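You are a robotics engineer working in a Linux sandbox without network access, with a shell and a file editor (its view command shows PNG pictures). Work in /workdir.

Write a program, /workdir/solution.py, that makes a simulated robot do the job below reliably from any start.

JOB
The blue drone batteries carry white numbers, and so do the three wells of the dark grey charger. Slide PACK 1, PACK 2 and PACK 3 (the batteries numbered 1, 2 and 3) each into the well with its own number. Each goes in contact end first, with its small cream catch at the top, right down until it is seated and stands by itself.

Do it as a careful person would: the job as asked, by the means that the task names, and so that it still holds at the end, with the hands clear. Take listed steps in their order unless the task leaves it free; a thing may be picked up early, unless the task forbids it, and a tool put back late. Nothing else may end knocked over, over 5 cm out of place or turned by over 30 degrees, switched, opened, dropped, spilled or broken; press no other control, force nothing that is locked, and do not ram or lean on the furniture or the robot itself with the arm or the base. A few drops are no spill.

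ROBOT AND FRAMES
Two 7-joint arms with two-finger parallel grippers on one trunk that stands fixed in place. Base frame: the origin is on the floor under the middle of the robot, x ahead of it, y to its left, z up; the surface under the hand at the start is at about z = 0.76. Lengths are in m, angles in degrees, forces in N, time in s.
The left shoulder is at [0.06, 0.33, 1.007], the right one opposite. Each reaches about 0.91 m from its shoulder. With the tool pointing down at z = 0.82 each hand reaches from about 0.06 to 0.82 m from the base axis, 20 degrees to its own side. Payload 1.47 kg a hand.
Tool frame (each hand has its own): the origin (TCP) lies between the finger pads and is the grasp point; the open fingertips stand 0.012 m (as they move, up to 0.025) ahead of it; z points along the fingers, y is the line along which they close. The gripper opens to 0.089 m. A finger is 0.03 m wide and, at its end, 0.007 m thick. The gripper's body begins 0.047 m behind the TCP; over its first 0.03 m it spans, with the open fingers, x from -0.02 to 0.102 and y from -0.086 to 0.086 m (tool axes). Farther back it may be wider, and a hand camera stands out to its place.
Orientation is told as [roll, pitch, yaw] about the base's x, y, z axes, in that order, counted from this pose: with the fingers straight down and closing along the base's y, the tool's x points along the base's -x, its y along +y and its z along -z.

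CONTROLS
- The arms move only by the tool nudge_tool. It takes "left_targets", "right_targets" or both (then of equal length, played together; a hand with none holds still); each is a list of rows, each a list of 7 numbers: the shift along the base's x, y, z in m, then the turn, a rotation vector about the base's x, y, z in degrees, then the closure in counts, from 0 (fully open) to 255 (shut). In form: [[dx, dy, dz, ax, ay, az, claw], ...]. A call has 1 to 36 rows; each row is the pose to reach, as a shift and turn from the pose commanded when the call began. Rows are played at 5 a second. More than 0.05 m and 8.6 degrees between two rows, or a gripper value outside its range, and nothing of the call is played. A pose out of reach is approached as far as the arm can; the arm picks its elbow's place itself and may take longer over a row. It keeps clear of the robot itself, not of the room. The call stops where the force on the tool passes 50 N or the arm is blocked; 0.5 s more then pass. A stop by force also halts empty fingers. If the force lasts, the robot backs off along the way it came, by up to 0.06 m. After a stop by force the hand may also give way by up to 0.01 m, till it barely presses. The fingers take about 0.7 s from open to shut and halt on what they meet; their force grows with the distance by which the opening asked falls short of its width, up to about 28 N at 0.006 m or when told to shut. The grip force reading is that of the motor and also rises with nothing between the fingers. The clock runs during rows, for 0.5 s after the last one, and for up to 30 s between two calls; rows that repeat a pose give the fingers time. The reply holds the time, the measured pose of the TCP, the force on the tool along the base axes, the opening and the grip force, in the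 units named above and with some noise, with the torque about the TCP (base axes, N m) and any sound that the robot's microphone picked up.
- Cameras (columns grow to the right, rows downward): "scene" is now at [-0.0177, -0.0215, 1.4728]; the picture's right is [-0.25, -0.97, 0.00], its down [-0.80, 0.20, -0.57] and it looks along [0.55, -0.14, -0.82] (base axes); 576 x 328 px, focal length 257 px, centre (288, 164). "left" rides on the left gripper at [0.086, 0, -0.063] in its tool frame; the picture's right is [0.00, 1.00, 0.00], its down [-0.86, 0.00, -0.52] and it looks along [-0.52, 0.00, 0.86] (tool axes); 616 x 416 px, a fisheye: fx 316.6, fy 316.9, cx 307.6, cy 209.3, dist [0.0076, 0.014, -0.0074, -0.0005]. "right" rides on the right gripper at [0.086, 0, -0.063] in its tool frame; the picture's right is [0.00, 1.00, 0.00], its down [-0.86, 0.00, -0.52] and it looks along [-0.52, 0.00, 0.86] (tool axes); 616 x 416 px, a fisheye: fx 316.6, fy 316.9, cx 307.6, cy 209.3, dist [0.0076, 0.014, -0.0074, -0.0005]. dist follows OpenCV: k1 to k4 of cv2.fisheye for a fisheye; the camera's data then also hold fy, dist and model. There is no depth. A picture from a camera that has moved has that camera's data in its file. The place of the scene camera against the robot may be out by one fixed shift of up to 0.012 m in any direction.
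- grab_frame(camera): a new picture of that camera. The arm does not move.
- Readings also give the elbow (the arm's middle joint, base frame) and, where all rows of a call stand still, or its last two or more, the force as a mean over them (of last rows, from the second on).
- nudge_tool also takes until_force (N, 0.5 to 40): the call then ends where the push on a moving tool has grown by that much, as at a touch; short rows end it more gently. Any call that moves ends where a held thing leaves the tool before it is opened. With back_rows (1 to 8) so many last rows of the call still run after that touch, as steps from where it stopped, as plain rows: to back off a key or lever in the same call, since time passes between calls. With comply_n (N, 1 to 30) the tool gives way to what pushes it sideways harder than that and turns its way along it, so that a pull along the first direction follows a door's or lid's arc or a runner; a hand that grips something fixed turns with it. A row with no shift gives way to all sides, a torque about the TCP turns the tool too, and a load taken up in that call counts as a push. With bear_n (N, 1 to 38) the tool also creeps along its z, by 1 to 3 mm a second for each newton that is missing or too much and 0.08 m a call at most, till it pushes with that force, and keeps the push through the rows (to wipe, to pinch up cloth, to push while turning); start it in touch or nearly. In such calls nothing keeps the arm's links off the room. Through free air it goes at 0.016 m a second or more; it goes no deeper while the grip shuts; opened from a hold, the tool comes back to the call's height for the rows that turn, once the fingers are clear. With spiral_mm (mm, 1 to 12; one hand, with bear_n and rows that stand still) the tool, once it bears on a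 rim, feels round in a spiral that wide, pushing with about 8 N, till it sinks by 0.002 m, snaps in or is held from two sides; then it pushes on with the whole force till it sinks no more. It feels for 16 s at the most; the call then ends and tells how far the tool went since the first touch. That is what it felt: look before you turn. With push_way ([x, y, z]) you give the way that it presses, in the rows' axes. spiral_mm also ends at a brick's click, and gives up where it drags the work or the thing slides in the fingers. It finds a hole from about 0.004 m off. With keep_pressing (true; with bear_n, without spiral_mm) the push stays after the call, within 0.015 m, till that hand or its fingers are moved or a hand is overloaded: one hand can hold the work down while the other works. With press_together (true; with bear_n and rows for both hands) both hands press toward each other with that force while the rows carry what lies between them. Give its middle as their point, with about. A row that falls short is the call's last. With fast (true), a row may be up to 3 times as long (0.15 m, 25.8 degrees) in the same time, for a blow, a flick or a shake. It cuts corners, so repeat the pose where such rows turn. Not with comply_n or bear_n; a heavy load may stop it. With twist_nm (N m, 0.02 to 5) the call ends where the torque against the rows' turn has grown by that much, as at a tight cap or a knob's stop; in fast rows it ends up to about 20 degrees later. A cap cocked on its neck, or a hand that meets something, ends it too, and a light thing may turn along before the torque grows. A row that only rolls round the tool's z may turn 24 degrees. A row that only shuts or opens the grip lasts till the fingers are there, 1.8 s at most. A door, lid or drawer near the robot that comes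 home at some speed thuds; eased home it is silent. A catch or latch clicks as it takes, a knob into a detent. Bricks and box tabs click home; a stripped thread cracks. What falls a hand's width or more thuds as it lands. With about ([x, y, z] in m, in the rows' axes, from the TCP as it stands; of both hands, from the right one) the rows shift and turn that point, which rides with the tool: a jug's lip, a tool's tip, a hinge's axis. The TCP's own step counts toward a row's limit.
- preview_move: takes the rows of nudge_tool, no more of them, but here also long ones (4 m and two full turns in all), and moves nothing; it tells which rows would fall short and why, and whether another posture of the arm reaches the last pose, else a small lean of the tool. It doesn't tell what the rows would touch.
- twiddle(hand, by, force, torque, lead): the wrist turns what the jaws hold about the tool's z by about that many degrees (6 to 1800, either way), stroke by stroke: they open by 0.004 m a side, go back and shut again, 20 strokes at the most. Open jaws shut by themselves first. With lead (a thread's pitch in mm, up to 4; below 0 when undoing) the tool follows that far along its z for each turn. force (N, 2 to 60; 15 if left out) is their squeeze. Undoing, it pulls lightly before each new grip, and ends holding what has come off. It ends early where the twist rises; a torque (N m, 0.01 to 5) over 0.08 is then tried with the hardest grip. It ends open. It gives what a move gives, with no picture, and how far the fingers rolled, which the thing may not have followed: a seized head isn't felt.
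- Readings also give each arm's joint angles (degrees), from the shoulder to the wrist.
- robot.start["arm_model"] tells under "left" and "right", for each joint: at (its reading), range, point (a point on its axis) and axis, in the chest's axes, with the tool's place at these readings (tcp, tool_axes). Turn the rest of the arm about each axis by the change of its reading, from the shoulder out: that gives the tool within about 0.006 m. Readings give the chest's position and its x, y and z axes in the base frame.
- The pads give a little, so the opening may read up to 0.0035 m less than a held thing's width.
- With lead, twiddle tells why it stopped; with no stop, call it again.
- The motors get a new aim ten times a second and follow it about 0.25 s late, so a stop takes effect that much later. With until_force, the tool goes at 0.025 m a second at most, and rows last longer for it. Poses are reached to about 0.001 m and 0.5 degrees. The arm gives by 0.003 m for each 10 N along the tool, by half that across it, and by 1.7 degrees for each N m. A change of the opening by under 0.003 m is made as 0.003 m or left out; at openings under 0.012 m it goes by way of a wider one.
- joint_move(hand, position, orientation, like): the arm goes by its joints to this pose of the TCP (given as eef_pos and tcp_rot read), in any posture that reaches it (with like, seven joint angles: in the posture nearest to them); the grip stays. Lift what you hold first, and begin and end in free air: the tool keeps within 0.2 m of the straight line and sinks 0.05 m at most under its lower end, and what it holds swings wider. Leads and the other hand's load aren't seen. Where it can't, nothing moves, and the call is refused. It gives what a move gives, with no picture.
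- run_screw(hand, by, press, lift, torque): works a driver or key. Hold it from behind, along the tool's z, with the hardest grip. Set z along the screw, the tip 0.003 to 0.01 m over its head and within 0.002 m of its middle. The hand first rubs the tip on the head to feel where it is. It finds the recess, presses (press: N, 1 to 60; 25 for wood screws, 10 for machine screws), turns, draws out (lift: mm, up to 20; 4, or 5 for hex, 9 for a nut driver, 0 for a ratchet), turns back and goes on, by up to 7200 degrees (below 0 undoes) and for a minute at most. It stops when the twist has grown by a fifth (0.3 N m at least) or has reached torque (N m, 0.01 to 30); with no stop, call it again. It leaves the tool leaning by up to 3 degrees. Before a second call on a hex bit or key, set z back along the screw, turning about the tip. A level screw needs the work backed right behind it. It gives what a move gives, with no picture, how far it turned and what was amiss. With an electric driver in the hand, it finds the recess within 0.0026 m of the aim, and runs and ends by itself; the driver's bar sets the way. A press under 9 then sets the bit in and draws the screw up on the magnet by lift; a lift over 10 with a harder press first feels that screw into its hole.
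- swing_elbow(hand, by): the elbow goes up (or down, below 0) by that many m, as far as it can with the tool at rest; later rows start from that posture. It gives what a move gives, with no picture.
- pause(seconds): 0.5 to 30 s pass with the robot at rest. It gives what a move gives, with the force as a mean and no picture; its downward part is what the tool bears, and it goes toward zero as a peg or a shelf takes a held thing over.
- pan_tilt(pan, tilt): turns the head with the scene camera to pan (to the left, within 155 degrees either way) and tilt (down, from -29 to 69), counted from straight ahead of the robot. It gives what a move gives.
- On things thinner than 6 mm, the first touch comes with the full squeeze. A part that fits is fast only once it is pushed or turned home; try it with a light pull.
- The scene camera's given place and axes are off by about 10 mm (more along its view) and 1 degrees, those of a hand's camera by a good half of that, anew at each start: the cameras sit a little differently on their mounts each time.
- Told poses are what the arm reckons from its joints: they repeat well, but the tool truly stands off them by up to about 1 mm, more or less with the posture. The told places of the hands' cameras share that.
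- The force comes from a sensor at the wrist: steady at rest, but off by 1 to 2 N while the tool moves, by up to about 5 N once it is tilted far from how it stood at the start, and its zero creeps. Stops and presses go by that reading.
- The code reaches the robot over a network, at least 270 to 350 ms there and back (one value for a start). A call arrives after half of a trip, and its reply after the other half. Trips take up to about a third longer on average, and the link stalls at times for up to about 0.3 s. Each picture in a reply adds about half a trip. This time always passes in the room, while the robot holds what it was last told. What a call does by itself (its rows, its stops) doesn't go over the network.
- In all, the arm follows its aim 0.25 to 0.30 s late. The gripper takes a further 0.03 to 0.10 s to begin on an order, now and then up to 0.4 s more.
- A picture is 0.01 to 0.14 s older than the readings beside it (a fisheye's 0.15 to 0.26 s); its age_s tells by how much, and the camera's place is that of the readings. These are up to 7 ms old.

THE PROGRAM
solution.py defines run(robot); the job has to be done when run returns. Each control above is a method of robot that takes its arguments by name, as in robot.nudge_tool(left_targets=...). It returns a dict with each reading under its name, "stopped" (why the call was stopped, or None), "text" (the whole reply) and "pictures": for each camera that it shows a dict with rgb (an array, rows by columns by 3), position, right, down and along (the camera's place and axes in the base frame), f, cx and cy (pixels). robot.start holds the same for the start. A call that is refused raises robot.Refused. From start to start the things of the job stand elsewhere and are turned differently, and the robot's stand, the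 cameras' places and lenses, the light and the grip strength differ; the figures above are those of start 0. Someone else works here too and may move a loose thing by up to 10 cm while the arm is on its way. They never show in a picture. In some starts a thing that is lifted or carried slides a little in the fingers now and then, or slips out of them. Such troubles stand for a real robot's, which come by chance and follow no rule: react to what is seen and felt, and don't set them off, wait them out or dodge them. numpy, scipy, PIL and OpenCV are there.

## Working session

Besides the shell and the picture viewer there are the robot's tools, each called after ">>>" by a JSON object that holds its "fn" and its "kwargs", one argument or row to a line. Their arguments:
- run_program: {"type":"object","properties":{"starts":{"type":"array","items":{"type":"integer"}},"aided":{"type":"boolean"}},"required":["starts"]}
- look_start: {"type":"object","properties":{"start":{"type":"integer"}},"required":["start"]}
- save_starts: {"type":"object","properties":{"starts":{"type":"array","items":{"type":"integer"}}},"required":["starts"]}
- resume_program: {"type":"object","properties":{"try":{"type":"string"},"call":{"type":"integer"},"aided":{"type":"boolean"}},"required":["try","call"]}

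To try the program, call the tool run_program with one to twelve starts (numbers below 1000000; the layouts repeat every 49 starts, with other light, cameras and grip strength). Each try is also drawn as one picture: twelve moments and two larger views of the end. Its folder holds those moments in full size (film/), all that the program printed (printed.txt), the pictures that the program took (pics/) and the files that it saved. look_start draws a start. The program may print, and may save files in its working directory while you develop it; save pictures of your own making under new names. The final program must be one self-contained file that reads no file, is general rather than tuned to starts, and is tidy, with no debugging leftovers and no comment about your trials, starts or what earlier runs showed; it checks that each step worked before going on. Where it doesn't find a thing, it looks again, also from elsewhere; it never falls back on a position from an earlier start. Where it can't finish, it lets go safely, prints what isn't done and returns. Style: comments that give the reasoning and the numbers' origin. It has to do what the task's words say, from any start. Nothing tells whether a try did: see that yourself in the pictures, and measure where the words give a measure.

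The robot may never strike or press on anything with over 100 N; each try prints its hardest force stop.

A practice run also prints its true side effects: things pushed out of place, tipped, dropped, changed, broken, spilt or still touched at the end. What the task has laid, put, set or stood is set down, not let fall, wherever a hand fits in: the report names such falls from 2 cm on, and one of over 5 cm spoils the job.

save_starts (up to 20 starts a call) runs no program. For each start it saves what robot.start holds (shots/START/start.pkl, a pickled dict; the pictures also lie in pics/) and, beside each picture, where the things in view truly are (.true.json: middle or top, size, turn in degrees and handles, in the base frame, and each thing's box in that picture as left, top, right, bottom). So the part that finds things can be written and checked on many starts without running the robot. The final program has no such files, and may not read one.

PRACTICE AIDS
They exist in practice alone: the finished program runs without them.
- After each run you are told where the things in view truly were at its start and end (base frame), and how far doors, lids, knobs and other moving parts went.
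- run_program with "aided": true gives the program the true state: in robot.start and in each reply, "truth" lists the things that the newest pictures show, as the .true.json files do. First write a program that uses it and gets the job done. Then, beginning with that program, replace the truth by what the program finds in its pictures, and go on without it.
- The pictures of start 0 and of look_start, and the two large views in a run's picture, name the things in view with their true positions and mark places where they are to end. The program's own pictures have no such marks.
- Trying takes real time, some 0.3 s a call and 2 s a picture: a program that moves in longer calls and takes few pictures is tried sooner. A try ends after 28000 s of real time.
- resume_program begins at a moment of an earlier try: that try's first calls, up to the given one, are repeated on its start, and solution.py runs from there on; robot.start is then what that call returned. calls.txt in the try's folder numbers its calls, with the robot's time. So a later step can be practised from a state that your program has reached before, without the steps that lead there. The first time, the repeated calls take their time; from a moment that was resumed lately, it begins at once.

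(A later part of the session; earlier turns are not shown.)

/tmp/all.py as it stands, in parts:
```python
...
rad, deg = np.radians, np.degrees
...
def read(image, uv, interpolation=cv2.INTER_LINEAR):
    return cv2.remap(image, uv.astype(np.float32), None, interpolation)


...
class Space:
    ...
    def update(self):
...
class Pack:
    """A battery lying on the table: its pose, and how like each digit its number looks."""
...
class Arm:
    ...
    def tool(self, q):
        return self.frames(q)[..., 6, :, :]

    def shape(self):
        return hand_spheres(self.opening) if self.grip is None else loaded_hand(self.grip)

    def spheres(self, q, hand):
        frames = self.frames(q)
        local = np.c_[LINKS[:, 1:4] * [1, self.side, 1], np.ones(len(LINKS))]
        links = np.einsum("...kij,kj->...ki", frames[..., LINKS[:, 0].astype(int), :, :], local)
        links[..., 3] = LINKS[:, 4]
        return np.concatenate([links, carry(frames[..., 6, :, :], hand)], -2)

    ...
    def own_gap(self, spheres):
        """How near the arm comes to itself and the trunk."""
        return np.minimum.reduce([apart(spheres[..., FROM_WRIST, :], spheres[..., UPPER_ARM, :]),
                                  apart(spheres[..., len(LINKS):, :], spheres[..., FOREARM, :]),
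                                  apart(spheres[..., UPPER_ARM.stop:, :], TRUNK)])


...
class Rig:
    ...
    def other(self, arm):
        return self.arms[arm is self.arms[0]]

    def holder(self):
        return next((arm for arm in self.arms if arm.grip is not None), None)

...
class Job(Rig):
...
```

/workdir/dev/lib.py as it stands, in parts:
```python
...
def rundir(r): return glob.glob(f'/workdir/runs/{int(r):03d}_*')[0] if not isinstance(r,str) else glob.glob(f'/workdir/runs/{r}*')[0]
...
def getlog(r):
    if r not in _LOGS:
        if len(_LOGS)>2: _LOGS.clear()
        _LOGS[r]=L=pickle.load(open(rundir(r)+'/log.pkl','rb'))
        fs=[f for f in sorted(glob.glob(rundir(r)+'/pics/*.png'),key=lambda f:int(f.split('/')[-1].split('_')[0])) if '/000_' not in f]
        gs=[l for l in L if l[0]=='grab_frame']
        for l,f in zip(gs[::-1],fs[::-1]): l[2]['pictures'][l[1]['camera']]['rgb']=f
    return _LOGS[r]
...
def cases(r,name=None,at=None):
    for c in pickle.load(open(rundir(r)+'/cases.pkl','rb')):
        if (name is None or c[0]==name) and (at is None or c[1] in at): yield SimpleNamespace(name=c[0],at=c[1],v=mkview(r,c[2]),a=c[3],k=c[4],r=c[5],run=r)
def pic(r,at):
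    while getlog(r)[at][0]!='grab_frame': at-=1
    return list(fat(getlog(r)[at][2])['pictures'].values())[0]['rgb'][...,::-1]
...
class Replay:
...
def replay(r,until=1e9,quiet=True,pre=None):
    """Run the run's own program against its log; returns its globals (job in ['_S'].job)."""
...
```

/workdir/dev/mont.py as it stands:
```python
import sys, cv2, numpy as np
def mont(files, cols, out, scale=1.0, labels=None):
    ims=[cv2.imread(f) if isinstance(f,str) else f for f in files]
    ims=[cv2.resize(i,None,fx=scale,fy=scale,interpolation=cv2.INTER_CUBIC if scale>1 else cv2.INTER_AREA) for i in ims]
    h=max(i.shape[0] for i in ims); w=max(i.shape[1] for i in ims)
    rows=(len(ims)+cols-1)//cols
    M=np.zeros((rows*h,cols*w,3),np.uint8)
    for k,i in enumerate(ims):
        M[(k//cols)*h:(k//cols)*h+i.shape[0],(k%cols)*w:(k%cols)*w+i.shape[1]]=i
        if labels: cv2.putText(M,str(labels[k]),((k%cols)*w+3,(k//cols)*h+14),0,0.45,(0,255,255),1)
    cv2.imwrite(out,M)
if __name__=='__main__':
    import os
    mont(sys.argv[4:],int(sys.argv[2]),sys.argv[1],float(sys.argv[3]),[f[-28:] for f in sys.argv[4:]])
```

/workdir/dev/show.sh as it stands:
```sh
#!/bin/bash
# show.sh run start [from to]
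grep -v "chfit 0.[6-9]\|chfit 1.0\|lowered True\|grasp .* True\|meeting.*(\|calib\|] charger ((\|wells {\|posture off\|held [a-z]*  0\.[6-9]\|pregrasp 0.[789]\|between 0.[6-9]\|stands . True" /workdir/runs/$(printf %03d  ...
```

```bash
cd /workdir && cat >> dev/lib.py <<'E'
def dumpstate(r,u,f=None,pre=None):
    G=replay(r,u,pre=pre);job=G['_S'].job
    st=dict(space=job.space.__dict__,arms=[a.__dict__ for a in job.arms],goal=G.get('goal'),charger=job.charger,wells=job.wells,seated=job.seated,packs=[p.__dict__ for p in job.packs or []])
    pickle.dump(st,open(f or f'/tmp/st_{r}.pkl','wb'))
def loadstate(r):
    st=pickle.load(open(r if r.endswith('.pkl') else f'/tmp/st_{r}.pkl','rb'))
    rob=Replay('013_start0');job=Job(rob);job.space.__dict__.update(st['space'])
    for a,d in zip(job.arms,st['arms']): a.__dict__.update(d)
    job.charger,job.wells,job.seated,job.goal=st['charger'],st['wells'],st['seated'],st['goal']
    job.packs=[]
    for d in st['packs']:
        p=Pack.__new__(Pack);p.__dict__.update(d);job.packs.append(p)
    return job
def topview(job,sets=(),s=500):
    sp=job.space;h=(sp.solid*np.arange(sp.SHAPE[2])).max(2);img=cv2.applyColorMap(np.clip(h*8,0,255).astype(np.uint8),cv2.COLORMAP_TURBO);img[(h==0)]=(200,200,200);img[(h==0)&~sp.on_table]=(255,255,255);img[(h==0)&sp.on_table&~sp.plain]=(150,150,150)
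    k=s//100;img=cv2.resize(img[::-1,::-1],None,fx=k,fy=k,interpolation=0);img=np.pad(img,((0,int(.35*s)),(0,0),(0,0)),constant_values=255)
    for S,col in sets:
        for x,y,z,r in S: cv2.circle(img,(int((1.105-y)*s),int((1.195-x)*s)),int(r*s),col,1)
    return img
E
cat > /tmp/a.py <<'E'
exec(open('/workdir/dev/lib.py').read())
ims=[]
for r in ('013_start2','013_start6','013_start12','013_start11'):
    job=loadstate(r);arm=job.holder();o=job.other(arm)
    S=[(a.spheres(a.q,a.shape()),(0,0,0)) for a in job.arms]
    print(r,deg(arm.q).round(),None if job.goal is None else deg(job.goal).round())
    oth=o.spheres(o.q,o.shape())
    for q in (arm.q,job.goal):
        if q is None: continue
        room,sp=job.room(arm,q[None],arm.shape(),oth);print('  room',(room[0]*1e3).round().astype(int),arm.own_gap(sp),arm.tool(q)[:3,3],arm.tool(q)[:3,2])
    if job.goal is not None: S.append((arm.spheres(job.goal,arm.shape()),(255,0,255)))
    ims.append(topview(job,S,300))
mont(ims,2,'v/a.png')
E
python /tmp/a.py
```

```text
013_start2 [-10.  65. -64. 115. -38. -69.  64.] [-47.  30. -19. 145. -54. -63.  12.]
  room [61 61 61 61 61 61 61 61 61 61 61 61 61 61 61 61 61 61 10  8 24 30 36 61 61 61 44 61 61 61 11 17  9  8  7 16 14 22  5 16 18  4  9] [0.0506] [ 0.4938 -0.7928  0.8479] [ 0.7302 -0.462  -0.5033]
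  room [60 60 60 60 60 60 60 60 60 60 60 60 60 60 60 60 60 60 60 60 60 60 60 60 60 60 60 60 60 60 60 60 60 55 60 60 60 60 56 60 40 40 41] [0.05] [ 0.4278 -0.6519  0.8488] [ 0.8401 -0.2104 -0.5   ]
013_start6 [ -6.  50. -27.  84. -49.  59. 119.] [-34.  62.  22.  55.   7.  48. 120.]
  room [112 112 112 112 112 112 112 112 112 112 112 112 112 112 112 112 112 109  12  22  48  38  52  78 110 112  53  68  88  83  43  56  71   6  23   8  19  27   9
   5  15  22  19] [0.1021] [ 0.5511 -0.7688  0.8449] [-0.3424 -0.7973 -0.4971]
  room [115 115 115 115 115 115 115 115 115 115 115 115 115 115 115 115 115 115 115 115 106 115 115 115 115 115 115  64  83 115  80  76  89  56  73  91 102 115  56
  73  58  58  58] [0.105] [ 0.7966 -0.5676  0.8406] [ 0.4353  0.2459 -0.866 ]
013_start12 [-81. -42. 134.  92.  49.  34. 117.] [   8.   41.   60.   86.  -37.   74. -108.]
  room [43 43 43 43 43 43 43 43 43 43 43 43 43 43 43 43 43 43 43 43 43 43 43 43 43 43 43 43 43 43 43 43 43 43 43 43 43 43 43 43 43 43 43] [0.0326] [ 0.3884 -0.2903  0.8976] [ 0.2304 -0.4141 -0.8806]
  room [91 91 91 91 91 91 91 91 91 91 91 91 91 91 91 76 91 91 91 91 91 91 86 91 91 91 91 91 91 91 91 91 91 89 91 91 91 91 91 91 49 71 91] [0.0809] [ 0.4402 -0.1311  0.9314] [-0.  0. -1.]
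013_start11 [ 15.  67. -30.  54. -14.  35.  65.] None
  room [102 102 102 102 102 102 102 102 102 102 102 102 102 102 102 102 102 102  89  91  93 102 102 102 102 102  88 102 102 102  74  88 102  41  53  70  74  83  37
  52  21  19  21] [0.0918] [ 0.8703 -0.4115  0.8462] [ 0.4817 -0.5144 -0.7095]
```

View /workdir/v/a.png

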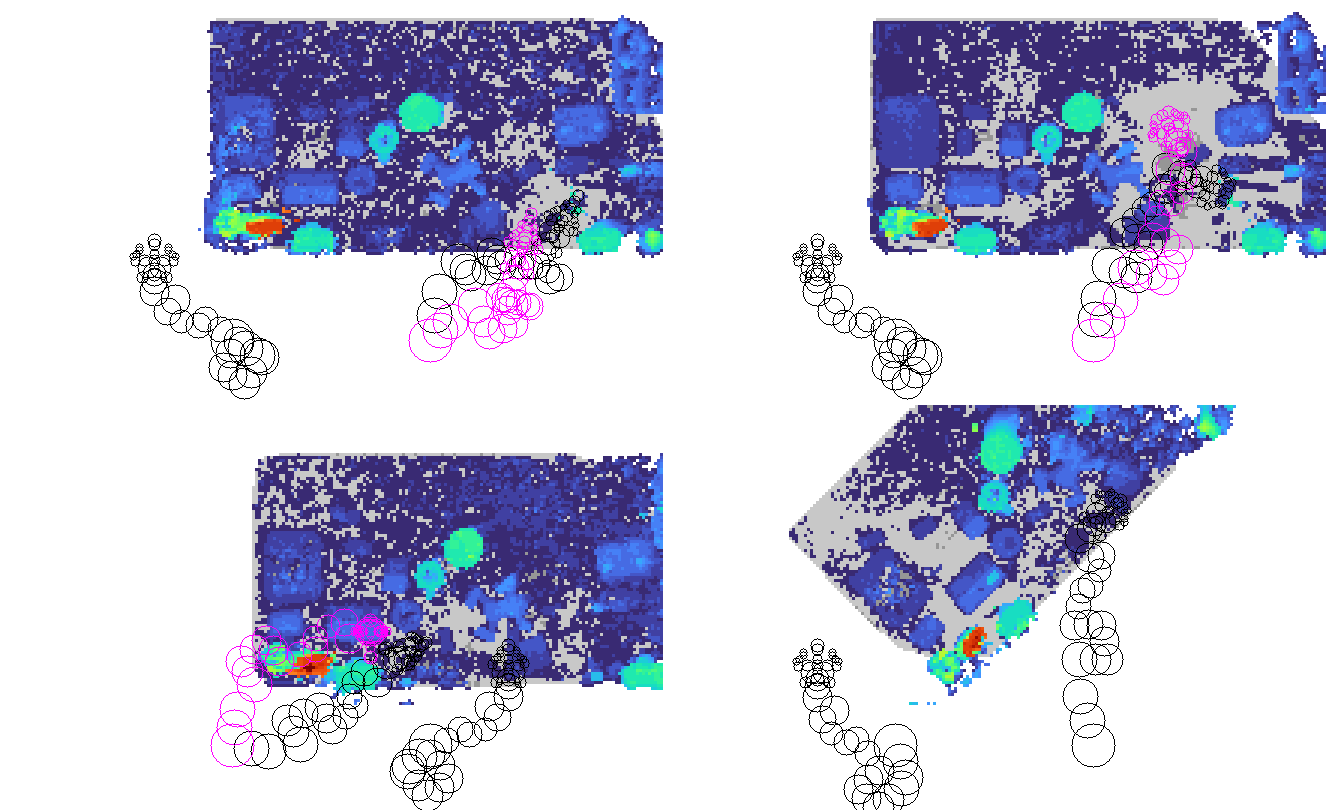

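```bash
cd /workdir && cat > /tmp/a.py <<'E'
exec(open('/workdir/dev/lib.py').read())
ims=[pic('013_start2',59),pic('013_start2',83),pic('013_start6',59),pic('013_start6',148)]
for r in ('013_start2','013_start6'):
    job=loadstate(r);arm=job.holder();sp=job.space
    c=sp.centres.reshape(*sp.SHAPE,3);m=(norm(c[...,:2]-arm.T[:2,3],axis=-1)<0.12)&sp.solid&(c[...,2]>0.795)
    print(r,m.sum(),'votes',np.unique(sp.votes[m],return_counts=True),c[m].min(0),c[m].max(0))
    ims.append(cv2.imread(sorted(glob.glob(rundir(r)+'/film/*'))[-1]))
mont([cv2.resize(i,(616,416)) for i in ims],2,'v/a.png')
E
python /tmp/a.py; dev/show.sh 13 6 | head -14
```

```text
013_start2 210 votes (array([0. , 0.5, 1. , 1.5, 2. , 3. ]), array([136,  15,   1,  55,   2,   1])) [ 0.38 -0.9   0.8 ] [ 0.57 -0.76  0.87]
013_start6 32 votes (array([0. , 0.5, 1. , 2. ]), array([ 1, 26,  1,  4])) [ 0.5  -0.83  0.8 ] [ 0.66 -0.75  0.88]
[ 45 66] packs (0.822,0.064,84.0,up1 s0.94 #4 0.96+0.23) (0.720,0.098,179.9,up1 s0.93 #3 0.91+0.06) (0.669,-0.575,-43.0,up1 s0.91 #3 0.91+0.02) (0.426,-0.455,177.8,up1 s0.84 #3 0.82+0.00)
[ 53 86] inspected right [0.562 0.073] eye [ 0.02 -0.01 0.18] 2.2 s
[ 60 98] inspected right [ 0.426 -0.455] eye [0.01 0.02 0.18] 1.9 s
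[ 60 98] packs (0.425,-0.456,178.0,up1 s0.81 #2 0.94+0.18)
[ 67 109] inspected right [ 0.669 -0.575] eye [-0.02 -0.01 0.18] 1.9 s
[ 67 109] packs (0.667,-0.577,-43.4,up1 s0.65 #1 0.95+0.20)
[ 67 109] plan 1 right cost 6.6 fin 6.0 open 0.0490 p[16. 0. 23.9] z[0 0 -1.] x[ 1. 0 -0.] gap 6.1 0.5 s
[ 75 128] stop row 7 (right hand): the held thing left the tool; the commanded [[0.4, 0.4, -1.1], [-0.1, 0.0, 0.2]]
[ 76 129] SETBACK the battery left the right hand
[ 84 139] inspected right [ 0.679 -0.589] eye [-0.01 -0.02 0.23] 1.9 s
[ 84 139] packs (0.669,-0.582,-54.0,up1 s0.81 #1 0.95+0.14) (0.430,-0.458,178.0,up1 s0.76 #3 0.58+0.06)
[ 84 139] plan 1 right cost 6.6 fin 6.0 open 0.0490 p[16. 0 23.9] z[0 0. -1.] x[ 1. 0 -0.] gap 5.1 0.3 s
[ 87 148] pregrasp 0.32 [ 0.6 0.6 0 ] 4.2
[ 87 148] SETBACK battery 1 no longer lies as it did
```

View /workdir/v/a.png

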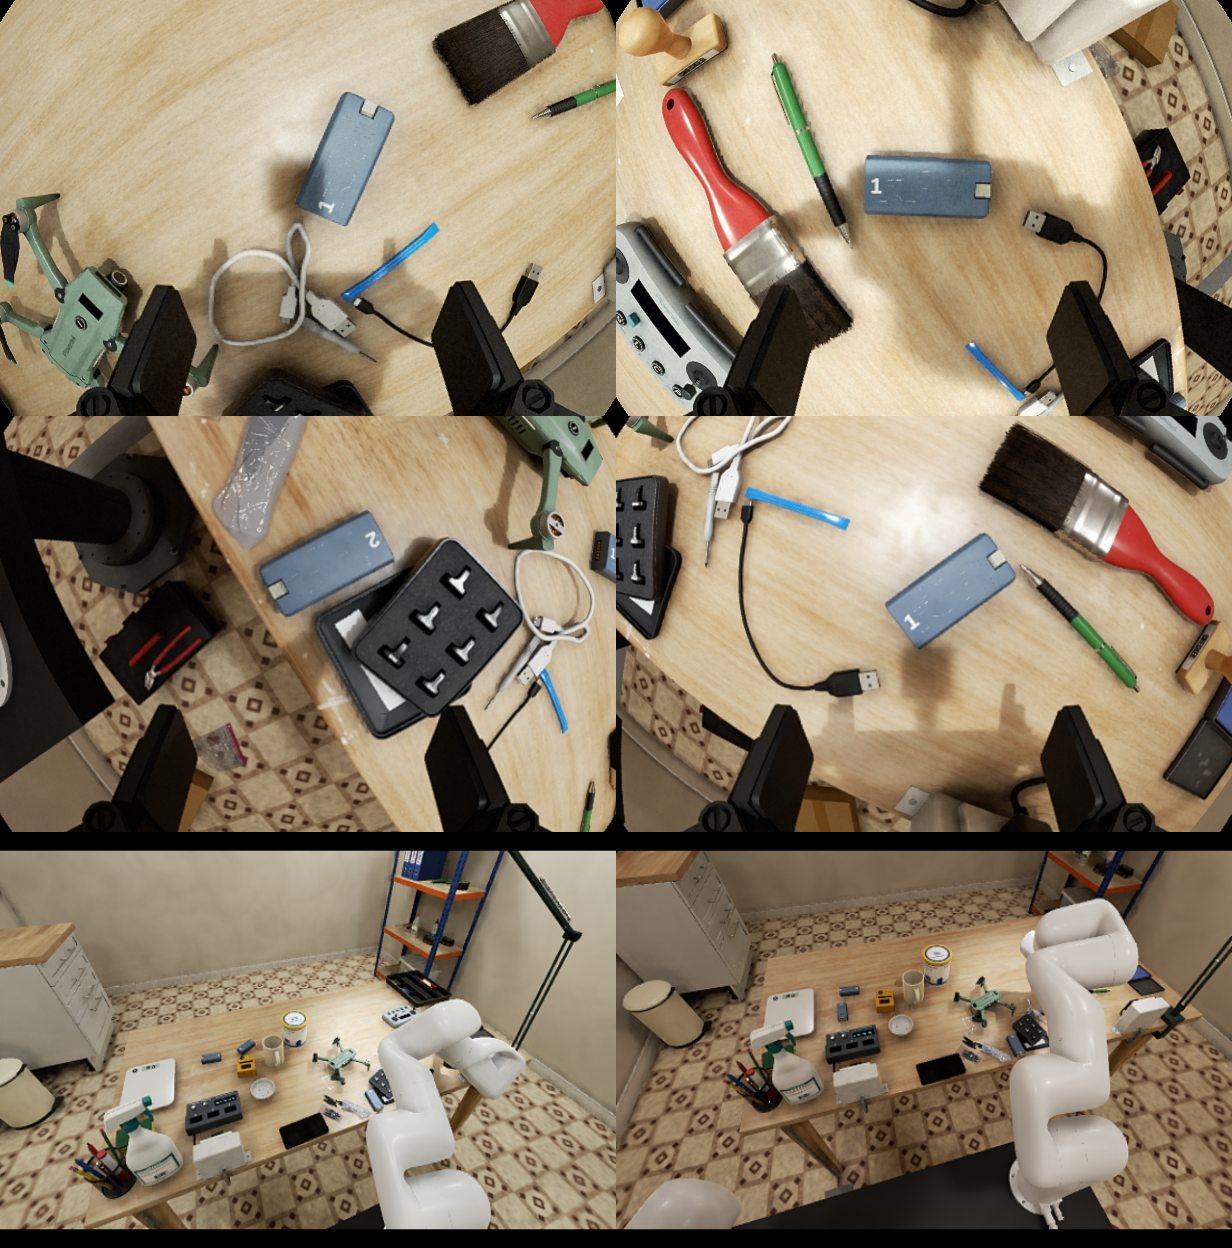

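```bash
cd /workdir && grep -h "plan " runs/013_*/dev.txt | sed 's/  */ /g; s/open [0-9.]* //; s/x\[[^]]*\] //; s/takings //' | cut -c10-150; for s in 3 7 9 8; do echo "== $s"; W=150 dev/show.sh 13 $s | grep -v "plan \|inspected\|packs (" | head -30; done
```

```text
plan 1 right cost 4.5 fin 1.9 p[-37.3 0. 21.9] z[ 0.71 -0. -0.71] gap 3.8 {'left': [0.4, 1.1], 'right': [0.3, 1.0]} 1.0 s
 plan 2 right cost 3.5 fin 2.4 p[-8. -0. 23.9] z[-0. 0. -1.] gap 3.9 {'left': [0.9, 1.5], 'right': [0.5, 1.2]} 1.1 s
 plan 3 left cost 6.3 fin 6.0 p[12. -0. 23.9] z[-0. 0. -1.] gap 8.1 {'left': [1.2, 1.7], 'right': []} 0.8 s
 plan 3 right cost 3.6 fin 2.8 p[-16. -0. 23.9] z[-0. 0. -1.] gap 5.0 {'left': [1.3, 1.6], 'right': []} 1.8 s
 plan 3 right cost 3.7 fin 2.9 p[-16. 0. 23.9] z[-0. -0. -1.] gap 3.9 {'left': [1.4, 1.9], 'right': []} 1.5 s
 plan 1 right cost 8.0 fin 6.0 p[ 0. 4.7 16.6] z[-0. -0.5 -0.87] gap 3.8 {'left': [0.5, 1.2], 'right': [0.5, 0.9]} 0.2 s
 plan 1 left cost 2.9 fin 2.0 p[-12. -0. 23.9] z[-0. 0. -1.] gap 3.9 {'left': [0.5, 1.2], 'right': [0.5, 0.8]} 0.5 s
 plan 2 right cost 8.9 fin 6.0 p[ 0. -0.3 16.9] z[-0. 0.71 -0.71] gap 3.1 {'left': [0.6, 1.2], 'right': [0.7, 0.9]} 0.4 s
plan 1 right cost 3.4 fin 2.0 p[-28. -0. 20.9] z[-0. 0. -1.] gap 3.0 {'left': [0.5, 1.3], 'right': [0.4, 1.0]} 0.2 s
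 plan 1 right cost 6.4 fin 6.0 p[10.3 0. 21.5] z[-0.26 -0. -0.97] gap 6.3 {'left': [0.5, 1.3], 'right': [0.4, 1.0]} 0.7 s
 plan 1 right cost 2.6 fin 2.0 p[-16. 0. 23.9] z[ 0. -0. -1.] gap 5.8 {'left': [0.5, 1.3], 'right': [0.6, 1.0]} 0.9 s
plan 1 right cost 7.5 fin 6.0 p[ 4. -0. 25.9] z[-0. 0. -1.] gap 4.0 {'left': [1.5, 1.6], 'right': [0.3, 1.0]} 0.4 s
 plan 1 right cost 17.8 fin 6.0 p[33.2 -0. 19.2] z[-0.87 0. -0.5 ] gap -4.7 {'left': [1.5, 1.6], 'right': [0.5, 1.0]} 0.9 s
 plan 1 left cost 7.6 fin 6.0 p[ 0. 4. 16.9] z[-0. 0. -1.] gap 4.1 {'left': [], 'right': [1.9, 2.3]} 0.2 s
 plan 1 left cost 6.9 fin 6.0 p[16. 0. 23.9] z[-0. -0. -1.] gap 2.9 {'left': [], 'right': [1.9, 2.3]} 0.3 s
 plan 1 left cost 4.5 fin 3.4 p[-22.3 -0. 21.5] z[ 0.26 0. -0.97] gap 3.0 {'left': [], 'right': [1.9, 2.3]} 0.7 s
 plan 2 left cost 12.5 fin 6.0 p[-5.3 0. 24.4] z[ 0.71 -0. -0.71] gap 1.0 {'left': [], 'right': [1.9, 2.4]} 0.3 s
 plan 2 left cost 15.6 fin 3.4 p[-25.3 0. 24.4] z[ 0.71 -0. -0.71] gap -4.9 {'left': [], 'right': [1.9, 2.4]} 0.2 s
 plan 2 left cost 12.3 fin 3.4 p[-17.3 0. 24.4] z[ 0.71 -0. -0.71] gap 2.3 {'left': [], 'right': [1.9, 2.4]} 0.4 s
 plan 2 left cost 15.1 fin 3.4 p[-37.3 0. 21.9] z[ 0.71 -0. -0.71] gap -3.3 {'left': [], 'right': [1.9, 2.4]} 0.4 s
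 plan 2 left cost 16.5 fin 6.0 p[-5.3 -0. 24.4] z[ 0.71 0. -0.71] gap 0.9 {'left': [], 'right': [1.9, 2.4]} 0.4 s
plan 1 right cost 6.8 fin 2.0 p[-38.3 -0. 21.5] z[ 0.26 0. -0.97] gap 1.3 {'left': [0.5, 1.2], 'right': [0.3, 0.9]} 0.3 s
 plan 1 right cost 14.9 fin 2.0 p[-22.3 0. 21.5] z[ 0.26 -0. -0.97] gap -6.5 {'left': [0.5, 1.2], 'right': [0.3, 0.9]} 0.3 s
 plan 1 right cost 15.2 fin 2.0 p[-20.2 -0. 22.7] z[ 0.5 0. -0.87] gap -6.2 {'left': [0.5, 1.2], 'right': [0.3, 0.9]} 0.4 s
 plan 2 right cost 4.7 fin 2.0 p[-8. 0. 23.9] z[-0. -0. -1.] gap 2.3 {'left': [0.5, 1.2], 'right': [0.4, 1.2]} 0.7 s
 plan 2 right cost 4.9 fin 2.0 p[-38.3 0. 21.5] z[ 0.26 -0. -0.97] gap 3.0 {'left': [0.5, 1.2], 'right': [0.3, 1.0]} 0.8 s
 plan 3 right cost 8.0 fin 6.0 p[ 0. 4.7 16.6] z[-0. -0.5 -0.87] gap 6.1 {'left': [1.2, 1.5], 'right': [0.9, 0.9]} 0.3 s
 plan 3 right cost 4.6 fin 2.7 p[-14.3 -0. 24. ] z[ 0.26 0. -0.97] gap 2.5 {'left': [1.2, 1.5], 'right': [1.0, 1.0]} 0.5 s
 plan 1 right cost 3.8 fin 2.0 p[-28. -0. 23.9] z[-0. 0. -1.] gap 4.0 {'left': [0.5, 1.3], 'right': [0.3, 1.0]} 0.2 s
 plan 2 right cost 4.3 fin 2.0 p[-16. -0. 23.9] z[-0. 0. -1.] gap 2.8 {'left': [0.5, 1.2], 'right': [0.4, 1.1]} 1.4 s
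 plan 3 left cost 3.0 fin 2.6 p[-14.3 -0. 21.5] z[ 0.26 0. -0.97] gap 14.1 {'left': [1.2, 1.5], 'right': [1.1, 1.6]} 0.8 s
 plan 1 right cost 6.6 fin 6.0 p[16. 0. 23.9] z[-0. -0. -1.] gap 6.1 {'left': [0.6, 1.3], 'right': [0.3, 1.0]} 0.5 s
 plan 1 right cost 6.6 fin 6.0 p[16. -0. 23.9] z[-0. 0. -1.] gap 5.1 {'left': [0.6, 1.3], 'right': [0.4, 0.9]} 0.3 s
 plan 1 right cost 7.1 fin 6.0 p[-0. -4.5 14.7] z[ 0. 0.26 -0.97] gap 4.9 {'left': [0.6, 1.3], 'right': [0.4, 0.9]} 0.2 s
 plan 1 right cost 7.4 fin 6.0 p[ 0. -4.5 14.7] z[-0. 0.26 -0.97] gap 3.5 {'left': [0.6, 1.3], 'right': [0.4, 0.9]} 0.2 s
 plan 1 right cost 9.3 fin 6.0 p[ 0. 3.1 15.7] z[-0. -0.87 -0.5 ] gap 3.1 {'left': [0.6, 1.3], 'right': [0.3, 1.1]} 0.3 s
plan 1 right cost 22.6 fin 6.0 p[12.2 -0. 22.7] z[-0.5 0. -0.87] gap -9.6 {'left': [1.1, 1.4], 'right': [0.3, 0.9]} 0.4 s
 plan 1 right cost 11.8 fin 1.9 p[-7.8 0. 25.2] z[-0.5 -0. -0.87] gap -3.7 {'left': [0.4, 1.2], 'right': [0.3, 0.9]} 0.3 s
 plan 1 right cost 4.9 fin 1.9 p[-21.7 -0. 27. ] z[-0.26 0. -0.97] gap 3.4 {'left': [0.4, 1.2], 'right': [0.3, 0.9]} 0.3 s
 plan 2 right cost 3.5 fin 2.1 p[-8. -0. 23.9] z[-0. 0. -1.] gap 2.9 {'left': [0.6, 1.3], 'right': [0.4, 1.2]} 1.0 s
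 plan 2 right cost 2.8 fin 2.1 p[ -8. -0. -23.9] z[-0. 0. 1.] gap 5.4 {'left': [0.6, 1.3], 'right': [0.4, 1.2]} 1.3 s
 plan 3 left cost 3.8 fin 2.7 p[-20. -0. 23.9] z[-0. 0. -1.] gap 8.4 {'left': [1.2, 1.5], 'right': [1.2, 1.2]} 1.3 s
plan 1 right cost 2.9 fin 2.0 p[-28. -0. 18.4] z[-0. 0. -1.] gap 3.7 {'left': [0.5, 1.2], 'right': [0.3, 1.0]} 0.2 s
 plan 2 right cost 4.3 fin 2.1 p[-8. -0. 23.9] z[-0. 0. -1.] gap 2.7 {'left': [0.6, 1.3], 'right': [0.4, 1.1]} 1.0 s
 plan 2 right cost 2.6 fin 2.1 p[-8. 0. 23.9] z[-0. -0. -1.] gap 5.2 {'left': [0.6, 1.3], 'right': [0.2, 1.0]} 1.2 s
 plan 2 right cost 2.9 fin 2.1 p[-16. 0. 23.9] z[-0. -0. -1.] gap 4.2 {'left': [0.6, 1.3], 'right': [0.4, 1.0]} 0.5 s
 plan 2 right cost 2.5 fin 2.1 p[-8. -0. 23.9] z[-0. 0. -1.] gap 6.0 {'left': [0.6, 1.3], 'right': [0.5, 0.9]} 1.4 s
 plan 3 None {'left': [1.5, 1.9], 'right': [0.8, 0.9]} 0.3 s
 plan 3 None {'left': [1.5, 1.9], 'right': [0.9, 0.9]} 0.2 s
 plan 3 None {'left': [1.5, 1.9], 'right': [0.9, 0.9]} 0.3 s
== 3
[ 78 149] held left SLID 0.67 0.89 [([2.3, 3. , 2.3]), ([ 0.2, -0.1, 0.1])]
[ 79 152] stop row 6 (left hand): the held thing left the tool; the commanded p [[-0.2, -0.3, 0.6], [0.8, 1.3, 1.0]]
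[ 80 153] SETBACK the battery left the left hand
[100 212] stop row 9 (left hand): until [[0.1, 0.4, -0.3], [1.3, 1.3, 0.5]]
[103 217] laid down [0.44 0.44] -112.2 23.3 s
[133 269] insert 1 right p[35. 0. 5.2] z[-0.87 0. -0.5 ] x[-0.5 0. 0.87] 1.9
[136 273] REFUSED joint_move it found no way there; nothing moved
[144 289] stop row 15 (right hand): until [[-0.7, 0.2, -0.7], [0.7, 1.5, 1.2]]
[167 327] SETBACK the fingers did not get round battery 2
[178 341] pregrasp 1.0 [ 1. -0.1 0 ] -0.1
[183 351] SETBACK the fingers did not get round battery 2
[194 366] pregrasp 1.0 [ 1.1 0. 0 ] 0.1
[199 375] SETBACK the fingers did not get round battery 2
[210 391] pregrasp 1.0 [ 0.5 -0.1 0 ] 0.1
[212 397] stop row 17 (left hand): until [[-0.4, 0.7, 1.1], [1.2, 1.3, 1.0]]
[216 402] SETBACK the fingers did not get round battery 2
[232 429] SETBACK the fingers did not get round battery 2
[232 429] end
== 7
[ 2 3] route left None 0.1 s
[ 2 3] route left 4 0.1 s
[ 70 119] grasp right False 0.0424
[ 72 123] SETBACK the fingers did not get round battery 1
[ 81 134] packs
[ 88 145] packs
[103 171] SETBACK battery 1 is not where it was looked for
[170 274] SETBACK battery 1 is not where it was looked for
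[227 360] packs
[250 398] packs
[250 398] SETBACK battery 1 is not where it was looked for
[307 488] SETBACK battery 1 is not where it was looked for
[364 574] SETBACK battery 1 is not where it was looked for
[364 574] end
== 9
[ 2 3] route left None 0.1 s
[ 70 118] held right SLID 0.74 0.9 [([ 1.8, 0.1, -5.1]), ([-0.4, 4.9, 0.2])]
[ 82 142] insert 1 left p[36.4 0. 0. ] z[-1. 0. -0.] x[ 0. 0 -1.] 0.5
[ 85 149] REFUSED joint_move it found no way there; nothing moved
[ 88 154] held left SLID 0.32 0.87 [([-8.6, 0.2, -0.8]), ([ 0.7, 6.3, -0.8])]
[ 95 167] stop row 14 (left hand): until [[-0.5, 0.1, 1.1], [0.3, 0.1, -0.1]]
[120 229] held right SLID 0.78 0.92 [([ 0.2, -0.5, -4.5]), ([ 1.1, 3.5, -1.1])]
[122 235] stop row 12 (right hand): until [[0.3, -1.8, -1.9], [0.1, 0.0, 0.5]]
[125 240] laid down [ 0.57 -0.35] 174.0 22.6 s
[141 270] stop row 8 (right hand): the held thing left the tool; the commanded [[0.4, -1.6, -1.6], [-0.2, 0.4, 0.3]]
[142 272] SETBACK the battery left the right hand
[156 296] between 0.01 [-14.1 -0.9 23.6]
[157 299] SETBACK the fingers did not get round battery 2
[189 354] REFUSED joint_move it found no way there; nothing moved
[190 354] REFUSED joint_move it found no way there; nothing moved
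[191 354] REFUSED joint_move it found no way there; nothing moved
[193 356] REFUSED joint_move it found no way there; nothing moved
[195 357] REFUSED joint_move it found no way there; nothing moved
[196 359] SETBACK the left arm does not get to its place
[213 391] insert 2 left p[36.4 0. 0. ] z[-1. 0. -0.] x[ 0. 0 -1.] 0.4
[224 411] stop row 14 (left hand): until [[0.0, 0.1, 1.3], [0.4, 0.5, 0.4]]
[238 432] SETBACK no hand can get at battery 3
[245 443] SETBACK no hand can get at battery 3
[252 453] SETBACK no hand can get at battery 3
[252 453] end
== 8
[ 2 4] route left None 0.1 s
[ 61 93] packs
[ 84 130] packs
[ 84 130] SETBACK battery 1 is not where it was looked for
[143 220] stop row 6 (right hand): the held thing left the tool; the commanded [[0.3, 0.2, 0.3], [-0.4, -0.3, 0.8]]
[144 221] SETBACK the battery left the right hand
[163 254] held right SLID 0.46 0.63 [([-2.6, -0.2, -5.9]), ([ 0.5, 9.8, -0.6])]
[169 263] held left SLID 0.18 0.83 [([2.3, 1.5, 3.6]), ([ 1.5, -7.1, -0.2])]
[175 275] insert 1 left p[36.4 0. 0. ] z[-1. 0. -0.] x[ 0. 0 -1.] 0.2
[179 282] SETBACK battery 1 has swung in the fingers, or does not go into its well
[181 286] held left SLID 0.08 0.69 [([ -3.6, 0. , -10.3]), ([ 0.2, -8.5, -0.6])]
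[191 303] laid down [ 0.427 -0.5048] 177.7 1.0 s
[208 338] insert 1 left p[36.4 0. 0. ] z[-1. 0. -0.] x[ 0. 0 -1.] 0.4
[212 345] held left SLID 0.26 0.86 [([-4.4, 0.3, -3.6]), ([-0.2, -8.2, -0.6])]
[218 354] stop row 6 (left hand): until [[-0.3, -0.1, -0.8], [-0.5, 0.1, 0.4]]
[223 364] stop row 14 (left hand): until [[0.4, 0.0, 0.5], [-0.2, 0.2, 0.4]]
[246 405] stop: joint_move ght hand): the held thing left the tool; the commanded pose is n [[0.8, 0.0, -0.1], [-0.7, 0.5, 0.9]]
[247 406] SETBACK the battery left the right hand
[265 440] held right SLID 0.4 0.95 [([0.1, 0.1, 3.1]), ([-0.6, -0.8, 0.1])]
[273 456] held left 0.59 0.6 [([-1. , 0.3, -0.9]), ([ 0.4, 0.1, -0.1])]
[277 464] insert 2 left p[36.1 0. 2.7] z[-0.97 0. -0.26] x[-0.26 0. 0.97] 1.4
[282 473] held left SLID 0.22 0.93 [([-6.3, -0.2, -2.3]), ([ 0.4, -1.7, 0.1])]
[287 484] stop row 13 (left hand): until [[0.3, -1.2, 0.1], [-0.1, 0.5, -0.1]]
[310 522] held left SLID 0.59 0.79 [([ 1. , 0. , -5.4]), ([0.1, 6.8, 0.1])]
[320 540] insert 3 right p[36.4 0. 0. ] z[-1. 0. -0.] x[ 0. 0 -1.] 1.1
[323 546] route right None 1.0 s
[333 568] stop row 14 (right hand): until [[0.1, -0.1, 0.2], [-0.1, 0.4, -0.1]]
[339 578] end
```

```bash
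cd /workdir && sed -n '/\[15[0-9] /,/\[200/p' runs/013_start3/dev.txt | cut -c1-130 | grep -v "plan\|packs" | head -16; cat > /tmp/a.py <<'E'
exec(open('/workdir/dev/lib.py').read())
ims=[pic('013_start3',157),pic('013_start3',166),pic('013_start7',61),pic('013_start7',81),pic('013_start9',238),pic('013_start8',61)]
mont([cv2.resize(i,(616,416)) for i in ims],2,'v/a.png')
L=getlog('013_start3')
for k in range(160,168): print(k,L[k][0],L[k][2]['left_eef_pos'],L[k][2]['left_width'],L[k][2]['left_wrist_force'],L[k][2]['stopped'])
E
python /tmp/a.py
```

```text
[159  310] inspected left [0.93  0.256] eye [-0.05 -0.02  0.18] 1.9 s
[162  317]   pregrasp 0.96 [ 0.8  0.  -0. ] -0.0
[165  323]   between 0.93 [-5.  -0.5 27.6]
[167  327] SETBACK the fingers did not get round battery 2
[175  335] inspected left [0.927 0.256] eye [-0.05 -0.02  0.18] 1.6 s
[178  341]   pregrasp 1.0 [ 1.  -0.1 -0. ] -0.1
[181  347]   between 0.96 [-25.6  -0.4  27.6]
[183  351] SETBACK the fingers did not get round battery 2
[191  359] inspected left [0.927 0.256] eye [-0.05 -0.02  0.18] 1.7 s
[194  366]   pregrasp 1.0 [ 1.1  0.  -0. ] 0.1
[197  372]   between 0.95 [-17.6  -0.4  27.8]
[199  375] SETBACK the fingers did not get round battery 2
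[207  384] inspected left [0.927 0.256] eye [-0.05 -0.02  0.18] 1.7 s
[210  391]   pregrasp 1.0 [ 0.5 -0.1 -0. ] 0.1
[212  397]   stop: nudge_tool row 17 (left hand): the force on the tool changed by as much as  [[-0.4, 0.7, 1.1], [1.2, 1.3, 1.0]]
[214  398]   between 0.96 [-37.5  -1.4  28.8]
160 joint_move [0.9223, 0.2565, 0.8542] 0.0889 [-0.8, 0.6, -0.9] None
161 nudge_tool [0.9221, 0.2566, 0.8535] 0.0489 [-0.4, 0.6, -0.7] NoneTraceback (most recent call last):
  File "/tmp/a.py", line 5, in <module>
    for k in range(160,168): print(k,L[k][0],L[k][2]['left_eef_pos'],L[k][2]['left_width'],L[k][2]['left_wrist_force'],L[k][2]['stopped'])
                                             ~~~~~~~^^^^^^^^^^^^^^^^
KeyError: 'left_eef_pos'
```

View /workdir/v/a.png

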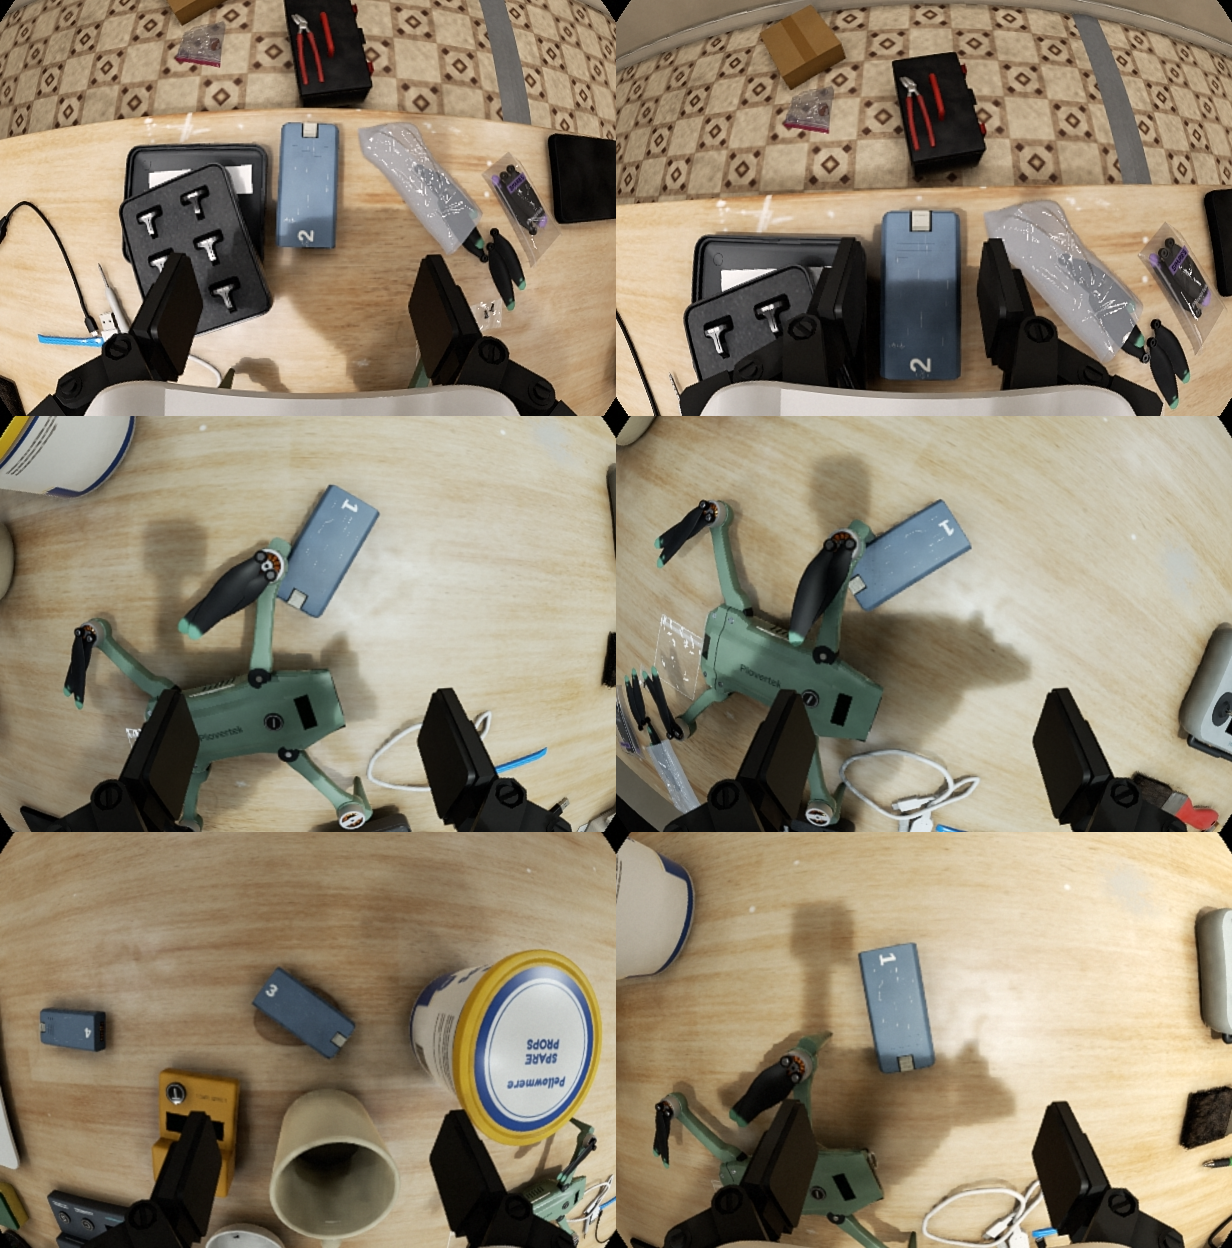

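```bash
cd /workdir && cat > /tmp/a.py <<'E'
exec(open('/workdir/dev/lib.py').read())
L=getlog('013_start3')
for k in range(160,168):
    if L[k][0]!='grab_frame': print(k,L[k][0],L[k][2]['left_eef_pos'],L[k][2]['left_tcp_rot'],L[k][2]['left_wrist_force'],L[k][2]['left_joint angles'],np.round(L[k][1].get('left_targets',[[0]])[-1],4))
print(L[164][2]['text'])
for c in cases('013_start8','find_packs',(61,84)):
    print(c.at,[ (t['name'],t.get('middle')) for t in c.v[0].truth if 'PACK' in t['name'].upper()] if c.v[0].truth else None)
print(c.v[0].truth[:2])
E
python /tmp/a.py
```

```text
160 joint_move [0.9223, 0.2565, 0.8542] [-0.3, 44.8, 177.7] [-0.8, 0.6, -0.9] [5.4, 71.5, -0.8, 43.4, -5.0, 20.4, 7.2] [0]
161 nudge_tool [0.9221, 0.2566, 0.8535] [-0.3, 44.9, 177.7] [-0.4, 0.6, -0.7] [5.4, 71.5, -0.8, 43.5, -5.0, 20.2, 7.2] [  0.   0.   0.   0.   0.   0. 115.]
163 nudge_tool [0.9222, 0.2572, 0.8244] [0.4, 44.8, 178.2] [-0.1, 0.3, -0.7] [5.1, 75.2, -0.5, 41.5, -4.7, 18.6, 7.1] [  0.0002   0.0002  -0.0296  -0.3299   0.0516  -0.1019 115.    ]
164 nudge_tool [0.9231, 0.2564, 0.7956] [0.1, 45.1, 177.7] [-1.1, 0.5, 2.3] [5.1, 80.9, -0.6, 35.9, -4.7, 18.2, 6.8] [  0.0001  -0.0004  -0.0305   0.1624  -0.0665  -0.1081 115.    ]
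166 nudge_tool [0.9232, 0.2565, 0.7955] [0.0, 45.1, 177.6] [0.0, 0.8, 2.2] [5.1, 81.0, -0.6, 35.8, -4.7, 18.2, 6.8] [  0.   0.   0.   0.   0.   0. 115.]
167 nudge_tool [0.9226, 0.2565, 0.8539] [0.2, 45.0, 177.8] [-0.6, 0.5, -1.1] [5.0, 71.6, -0.2, 43.4, -4.6, 20.1, 6.5] [  0.     0.     0.06   0.     0.     0.   115.  ]
time: 323.1
left_eef_pos: [0.9231, 0.2564, 0.7956]
left_tcp_rot: [0.1, 45.1, 177.7]
left_wrist_force: [-1.1, 0.5, 2.3]
left_torque: [0.01, -0.15, -0.05]
left_width: 0.0491
left_finger_force: 0.3
left_joint angles: [5.1, 80.9, -0.6, 35.9, -4.7, 18.2, 6.8]
left_elbow: [0.356, 0.3039, 1.0011]
right_eef_pos: [0.3689, -0.5911, 1.1583]
right_tcp_rot: [0.0, 36.7, 179.8]
right_wrist_force: [1.3, 1.3, 0.7]
right_torque: [-0.17, 0.22, -0.14]
right_width: 0.0424
right_finger_force: 0.1
right_joint angles: [-16.6, -38.1, -26.5, 128.0, 8.8, 58.9, -44.6]
right_elbow: [-0.0839, -0.311, 1.267]
left joints allow a turn about the tool's z of: [200.0, -190.0]
chest position: [0.0, -0.0, 1.0071]
chest axes: [[1.0, 0.0, 0.0001], [0.0, 1.0, 0.0], [-0.0001, 0.0, 1.0]]
head pan, tilt: [-13.7, 56.4]
61 []
84 []
[{'name': 'drone battery', 'centre': [0.685, 0.004, 0.769], 'size': [0.074, 0.035, 0.019], 'yaw': -108.0, 'tilt': 0, 'foot_top_z': [0.76, 0.779]}, {'name': 'right charger well', 'top': [0.54, 0.072, 0.77], 'size': [0.038, 0.021], 'yaw': 90.0}]
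```

```bash
cd /workdir && cat > /tmp/a.py <<'E'
import json,glob,numpy as np
for s in range(49):
    B={}
    for f in glob.glob(f'shots/{s}/**/*.true.json',recursive=True):
        d=json.load(open(f));d=d if isinstance(d,list) else d.get('things',d)
        for t in d:
            if 'battery' in t['name'] and 'centre' in t and abs(t['size'][0]-0.074)<0.002: B[tuple(t['centre'])]=t
    o=[]
    for c,t in B.items():
        r=min((np.array(c[:2])-[0.06,y] for y in (.33,-.33)),key=np.linalg.norm);a=(t['yaw']-np.degrees(np.arctan2(r[1],r[0]))+90)%180-90
        if np.linalg.norm(r)>0.70: o.append(f"({c[0]:.2f},{c[1]:.2f} r{np.linalg.norm(r):.2f} a{a:.0f})")
    print(s,len(B),*o,end=' | ')
E
python /tmp/a.py
```

```text
Traceback (most recent call last):
  File "/tmp/a.py", line 7, in <module>
    if 'battery' in t['name'] and 'centre' in t and abs(t['size'][0]-0.074)<0.002: B[tuple(t['centre'])]=t
                                                        ~^^^^^^^^
KeyError: 'size'
```

```bash
cd /workdir && sed -i "s/abs(t\['size'\]\[0\]-0.074)/abs(t.get('size',[0])[0]-0.074)/" /tmp/a.py && python /tmp/a.py
```

```text
0 3 | 1 4 (0.93,0.26 r0.87 a3) (0.85,0.26 r0.79 a-1) | 2 3 (0.84,-0.08 r0.81 a-77) | 3 4 (0.93,0.26 r0.87 a3) | 4 3 (0.83,-0.07 r0.81 a73) | 5 3 (0.73,0.02 r0.74 a2) | 6 3 | 7 3 (0.90,-0.24 r0.85 a27) (0.77,-0.58 r0.75 a-10) | 8 3 (0.69,0.00 r0.70 a-80) (0.73,-0.55 r0.71 a27) | 9 3 (0.83,-0.26 r0.77 a48) | 10 3 (0.89,0.33 r0.83 a11) (0.87,-0.41 r0.81 a49) (0.78,-0.16 r0.74 a32) | 11 3 (0.87,-0.41 r0.81 a49) (0.83,-0.15 r0.80 a-69) | 12 3 (0.82,-0.04 r0.82 a51) | 13 3 (0.88,0.21 r0.83 a-25) | 14 3 (0.69,0.03 r0.70 a-37) | 15 3 (0.78,0.11 r0.75 a18) | 16 3 | 17 4 (0.93,0.26 r0.87 a3) | 18 3 (0.87,-0.19 r0.82 a12) | 19 4 (0.93,0.26 r0.87 a3) | 20 3 (0.79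,-0.15 r0.75 a27) | 21 3 (0.83,0.34 r0.77 a40) (0.87,-0.41 r0.81 a49) (0.85,-0.17 r0.80 a58) | 22 3 (0.91,0.39 r0.85 a56) (0.87,-0.34 r0.81 a44) (0.79,-0.13 r0.76 a-53) | 23 3 (0.87,0.20 r0.82 a42) | 24 3 (0.79,0.04 r0.78 a-21) | 25 3 (0.79,0.10 r0.77 a-2) | 26 3 | 27 3 (0.86,-0.18 r0.81 a-84) | 28 3 (0.82,-0.08 r0.80 a-32) | 29 3 (0.79,-0.07 r0.78 a-51) | 30 3 (0.77,-0.17 r0.73 a89) | 31 3 (0.82,0.38 r0.77 a-87) (0.87,-0.34 r0.81 a44) (0.93,-0.29 r0.87 a36) | 32 3 (0.78,-0.11 r0.75 a-66) | 33 4 (0.93,0.26 r0.87 a3) (0.85,0.26 r0.79 a-1) | 34 3 (0.84,0.41 r0.78 a67) (0.87,-0.34 r0.81 a44) (0.93,-0.29 r0.87 a36) | 35 3 | 36 3 (0.80,0.40 r0.74 a-67) (0.87,-0.34 r0.81 a44) (0.93,-0.29 r0.87 a36) | 37 3 | 38 3 (0.83,-0.05 r0.81 a-84) | 39 4 (0.77,0.29 r0.71 a-1) | 40 4 (0.93,0.26 r0.87 a3) (0.85,0.26 r0.79 a-1) | 41 3 (0.74,0.13 r0.71 a-3) | 42 3 (0.78,-0.12 r0.75 a42) | 43 3 | 44 3 (0.82,-0.21 r0.77 a73) | 45 3 | 46 3 (0.70,-0.66 r0.72 a75) | 47 3 (0.75,-0.05 r0.75 a76) | 48 3 (0.77,-0.18 r0.72 a22) | 
```

```bash
cd /workdir && cat > dev/packset.py <<'E'
# collect all find_packs cases with truth: /tmp/pk/*.pkl
exec(open('/workdir/dev/lib.py').read())
import os
os.makedirs('/tmp/pk',exist_ok=True)
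for d in sorted(glob.glob('runs/*/cases.pkl')):
    r=d.split('/')[1]
    if glob.glob(f'/tmp/pk/{r}_*'): continue
    for c in cases(r,'find_packs'):
        B={}
        for v in c.v:
            for t in v.truth or []:
                if 'battery' in t['name'] and 'size' in t and abs(max(t['size'])-0.074)<0.02: B[tuple(np.round(t['centre'],2))]=t
        if B: pickle.dump((r,c.at,c.a,list(B.values())),open(f'/tmp/pk/{r}_{c.at}.pkl','wb'))
E
python dev/packset.py; ls /tmp/pk | wc -l; python - <<'E'
import pickle,glob,collections
n=collections.Counter()
for f in glob.glob('/tmp/pk/*'):
    for t in pickle.load(open(f,'rb'))[3]: n[t['name'],tuple(t['size']),t['tilt']>5,tuple(sorted(t))]+=1
for k,v in n.items(): print(k,v)
E
```

```text
108
('drone battery', (0.074, 0.035, 0.019), False, ('centre', 'foot_top_z', 'name', 'size', 'tilt', 'yaw')) 315
('drone battery', (0.074, 0.035, 0.019), True, ('centre', 'foot_top_z', 'name', 'size', 'tilt', 'yaw')) 41
```

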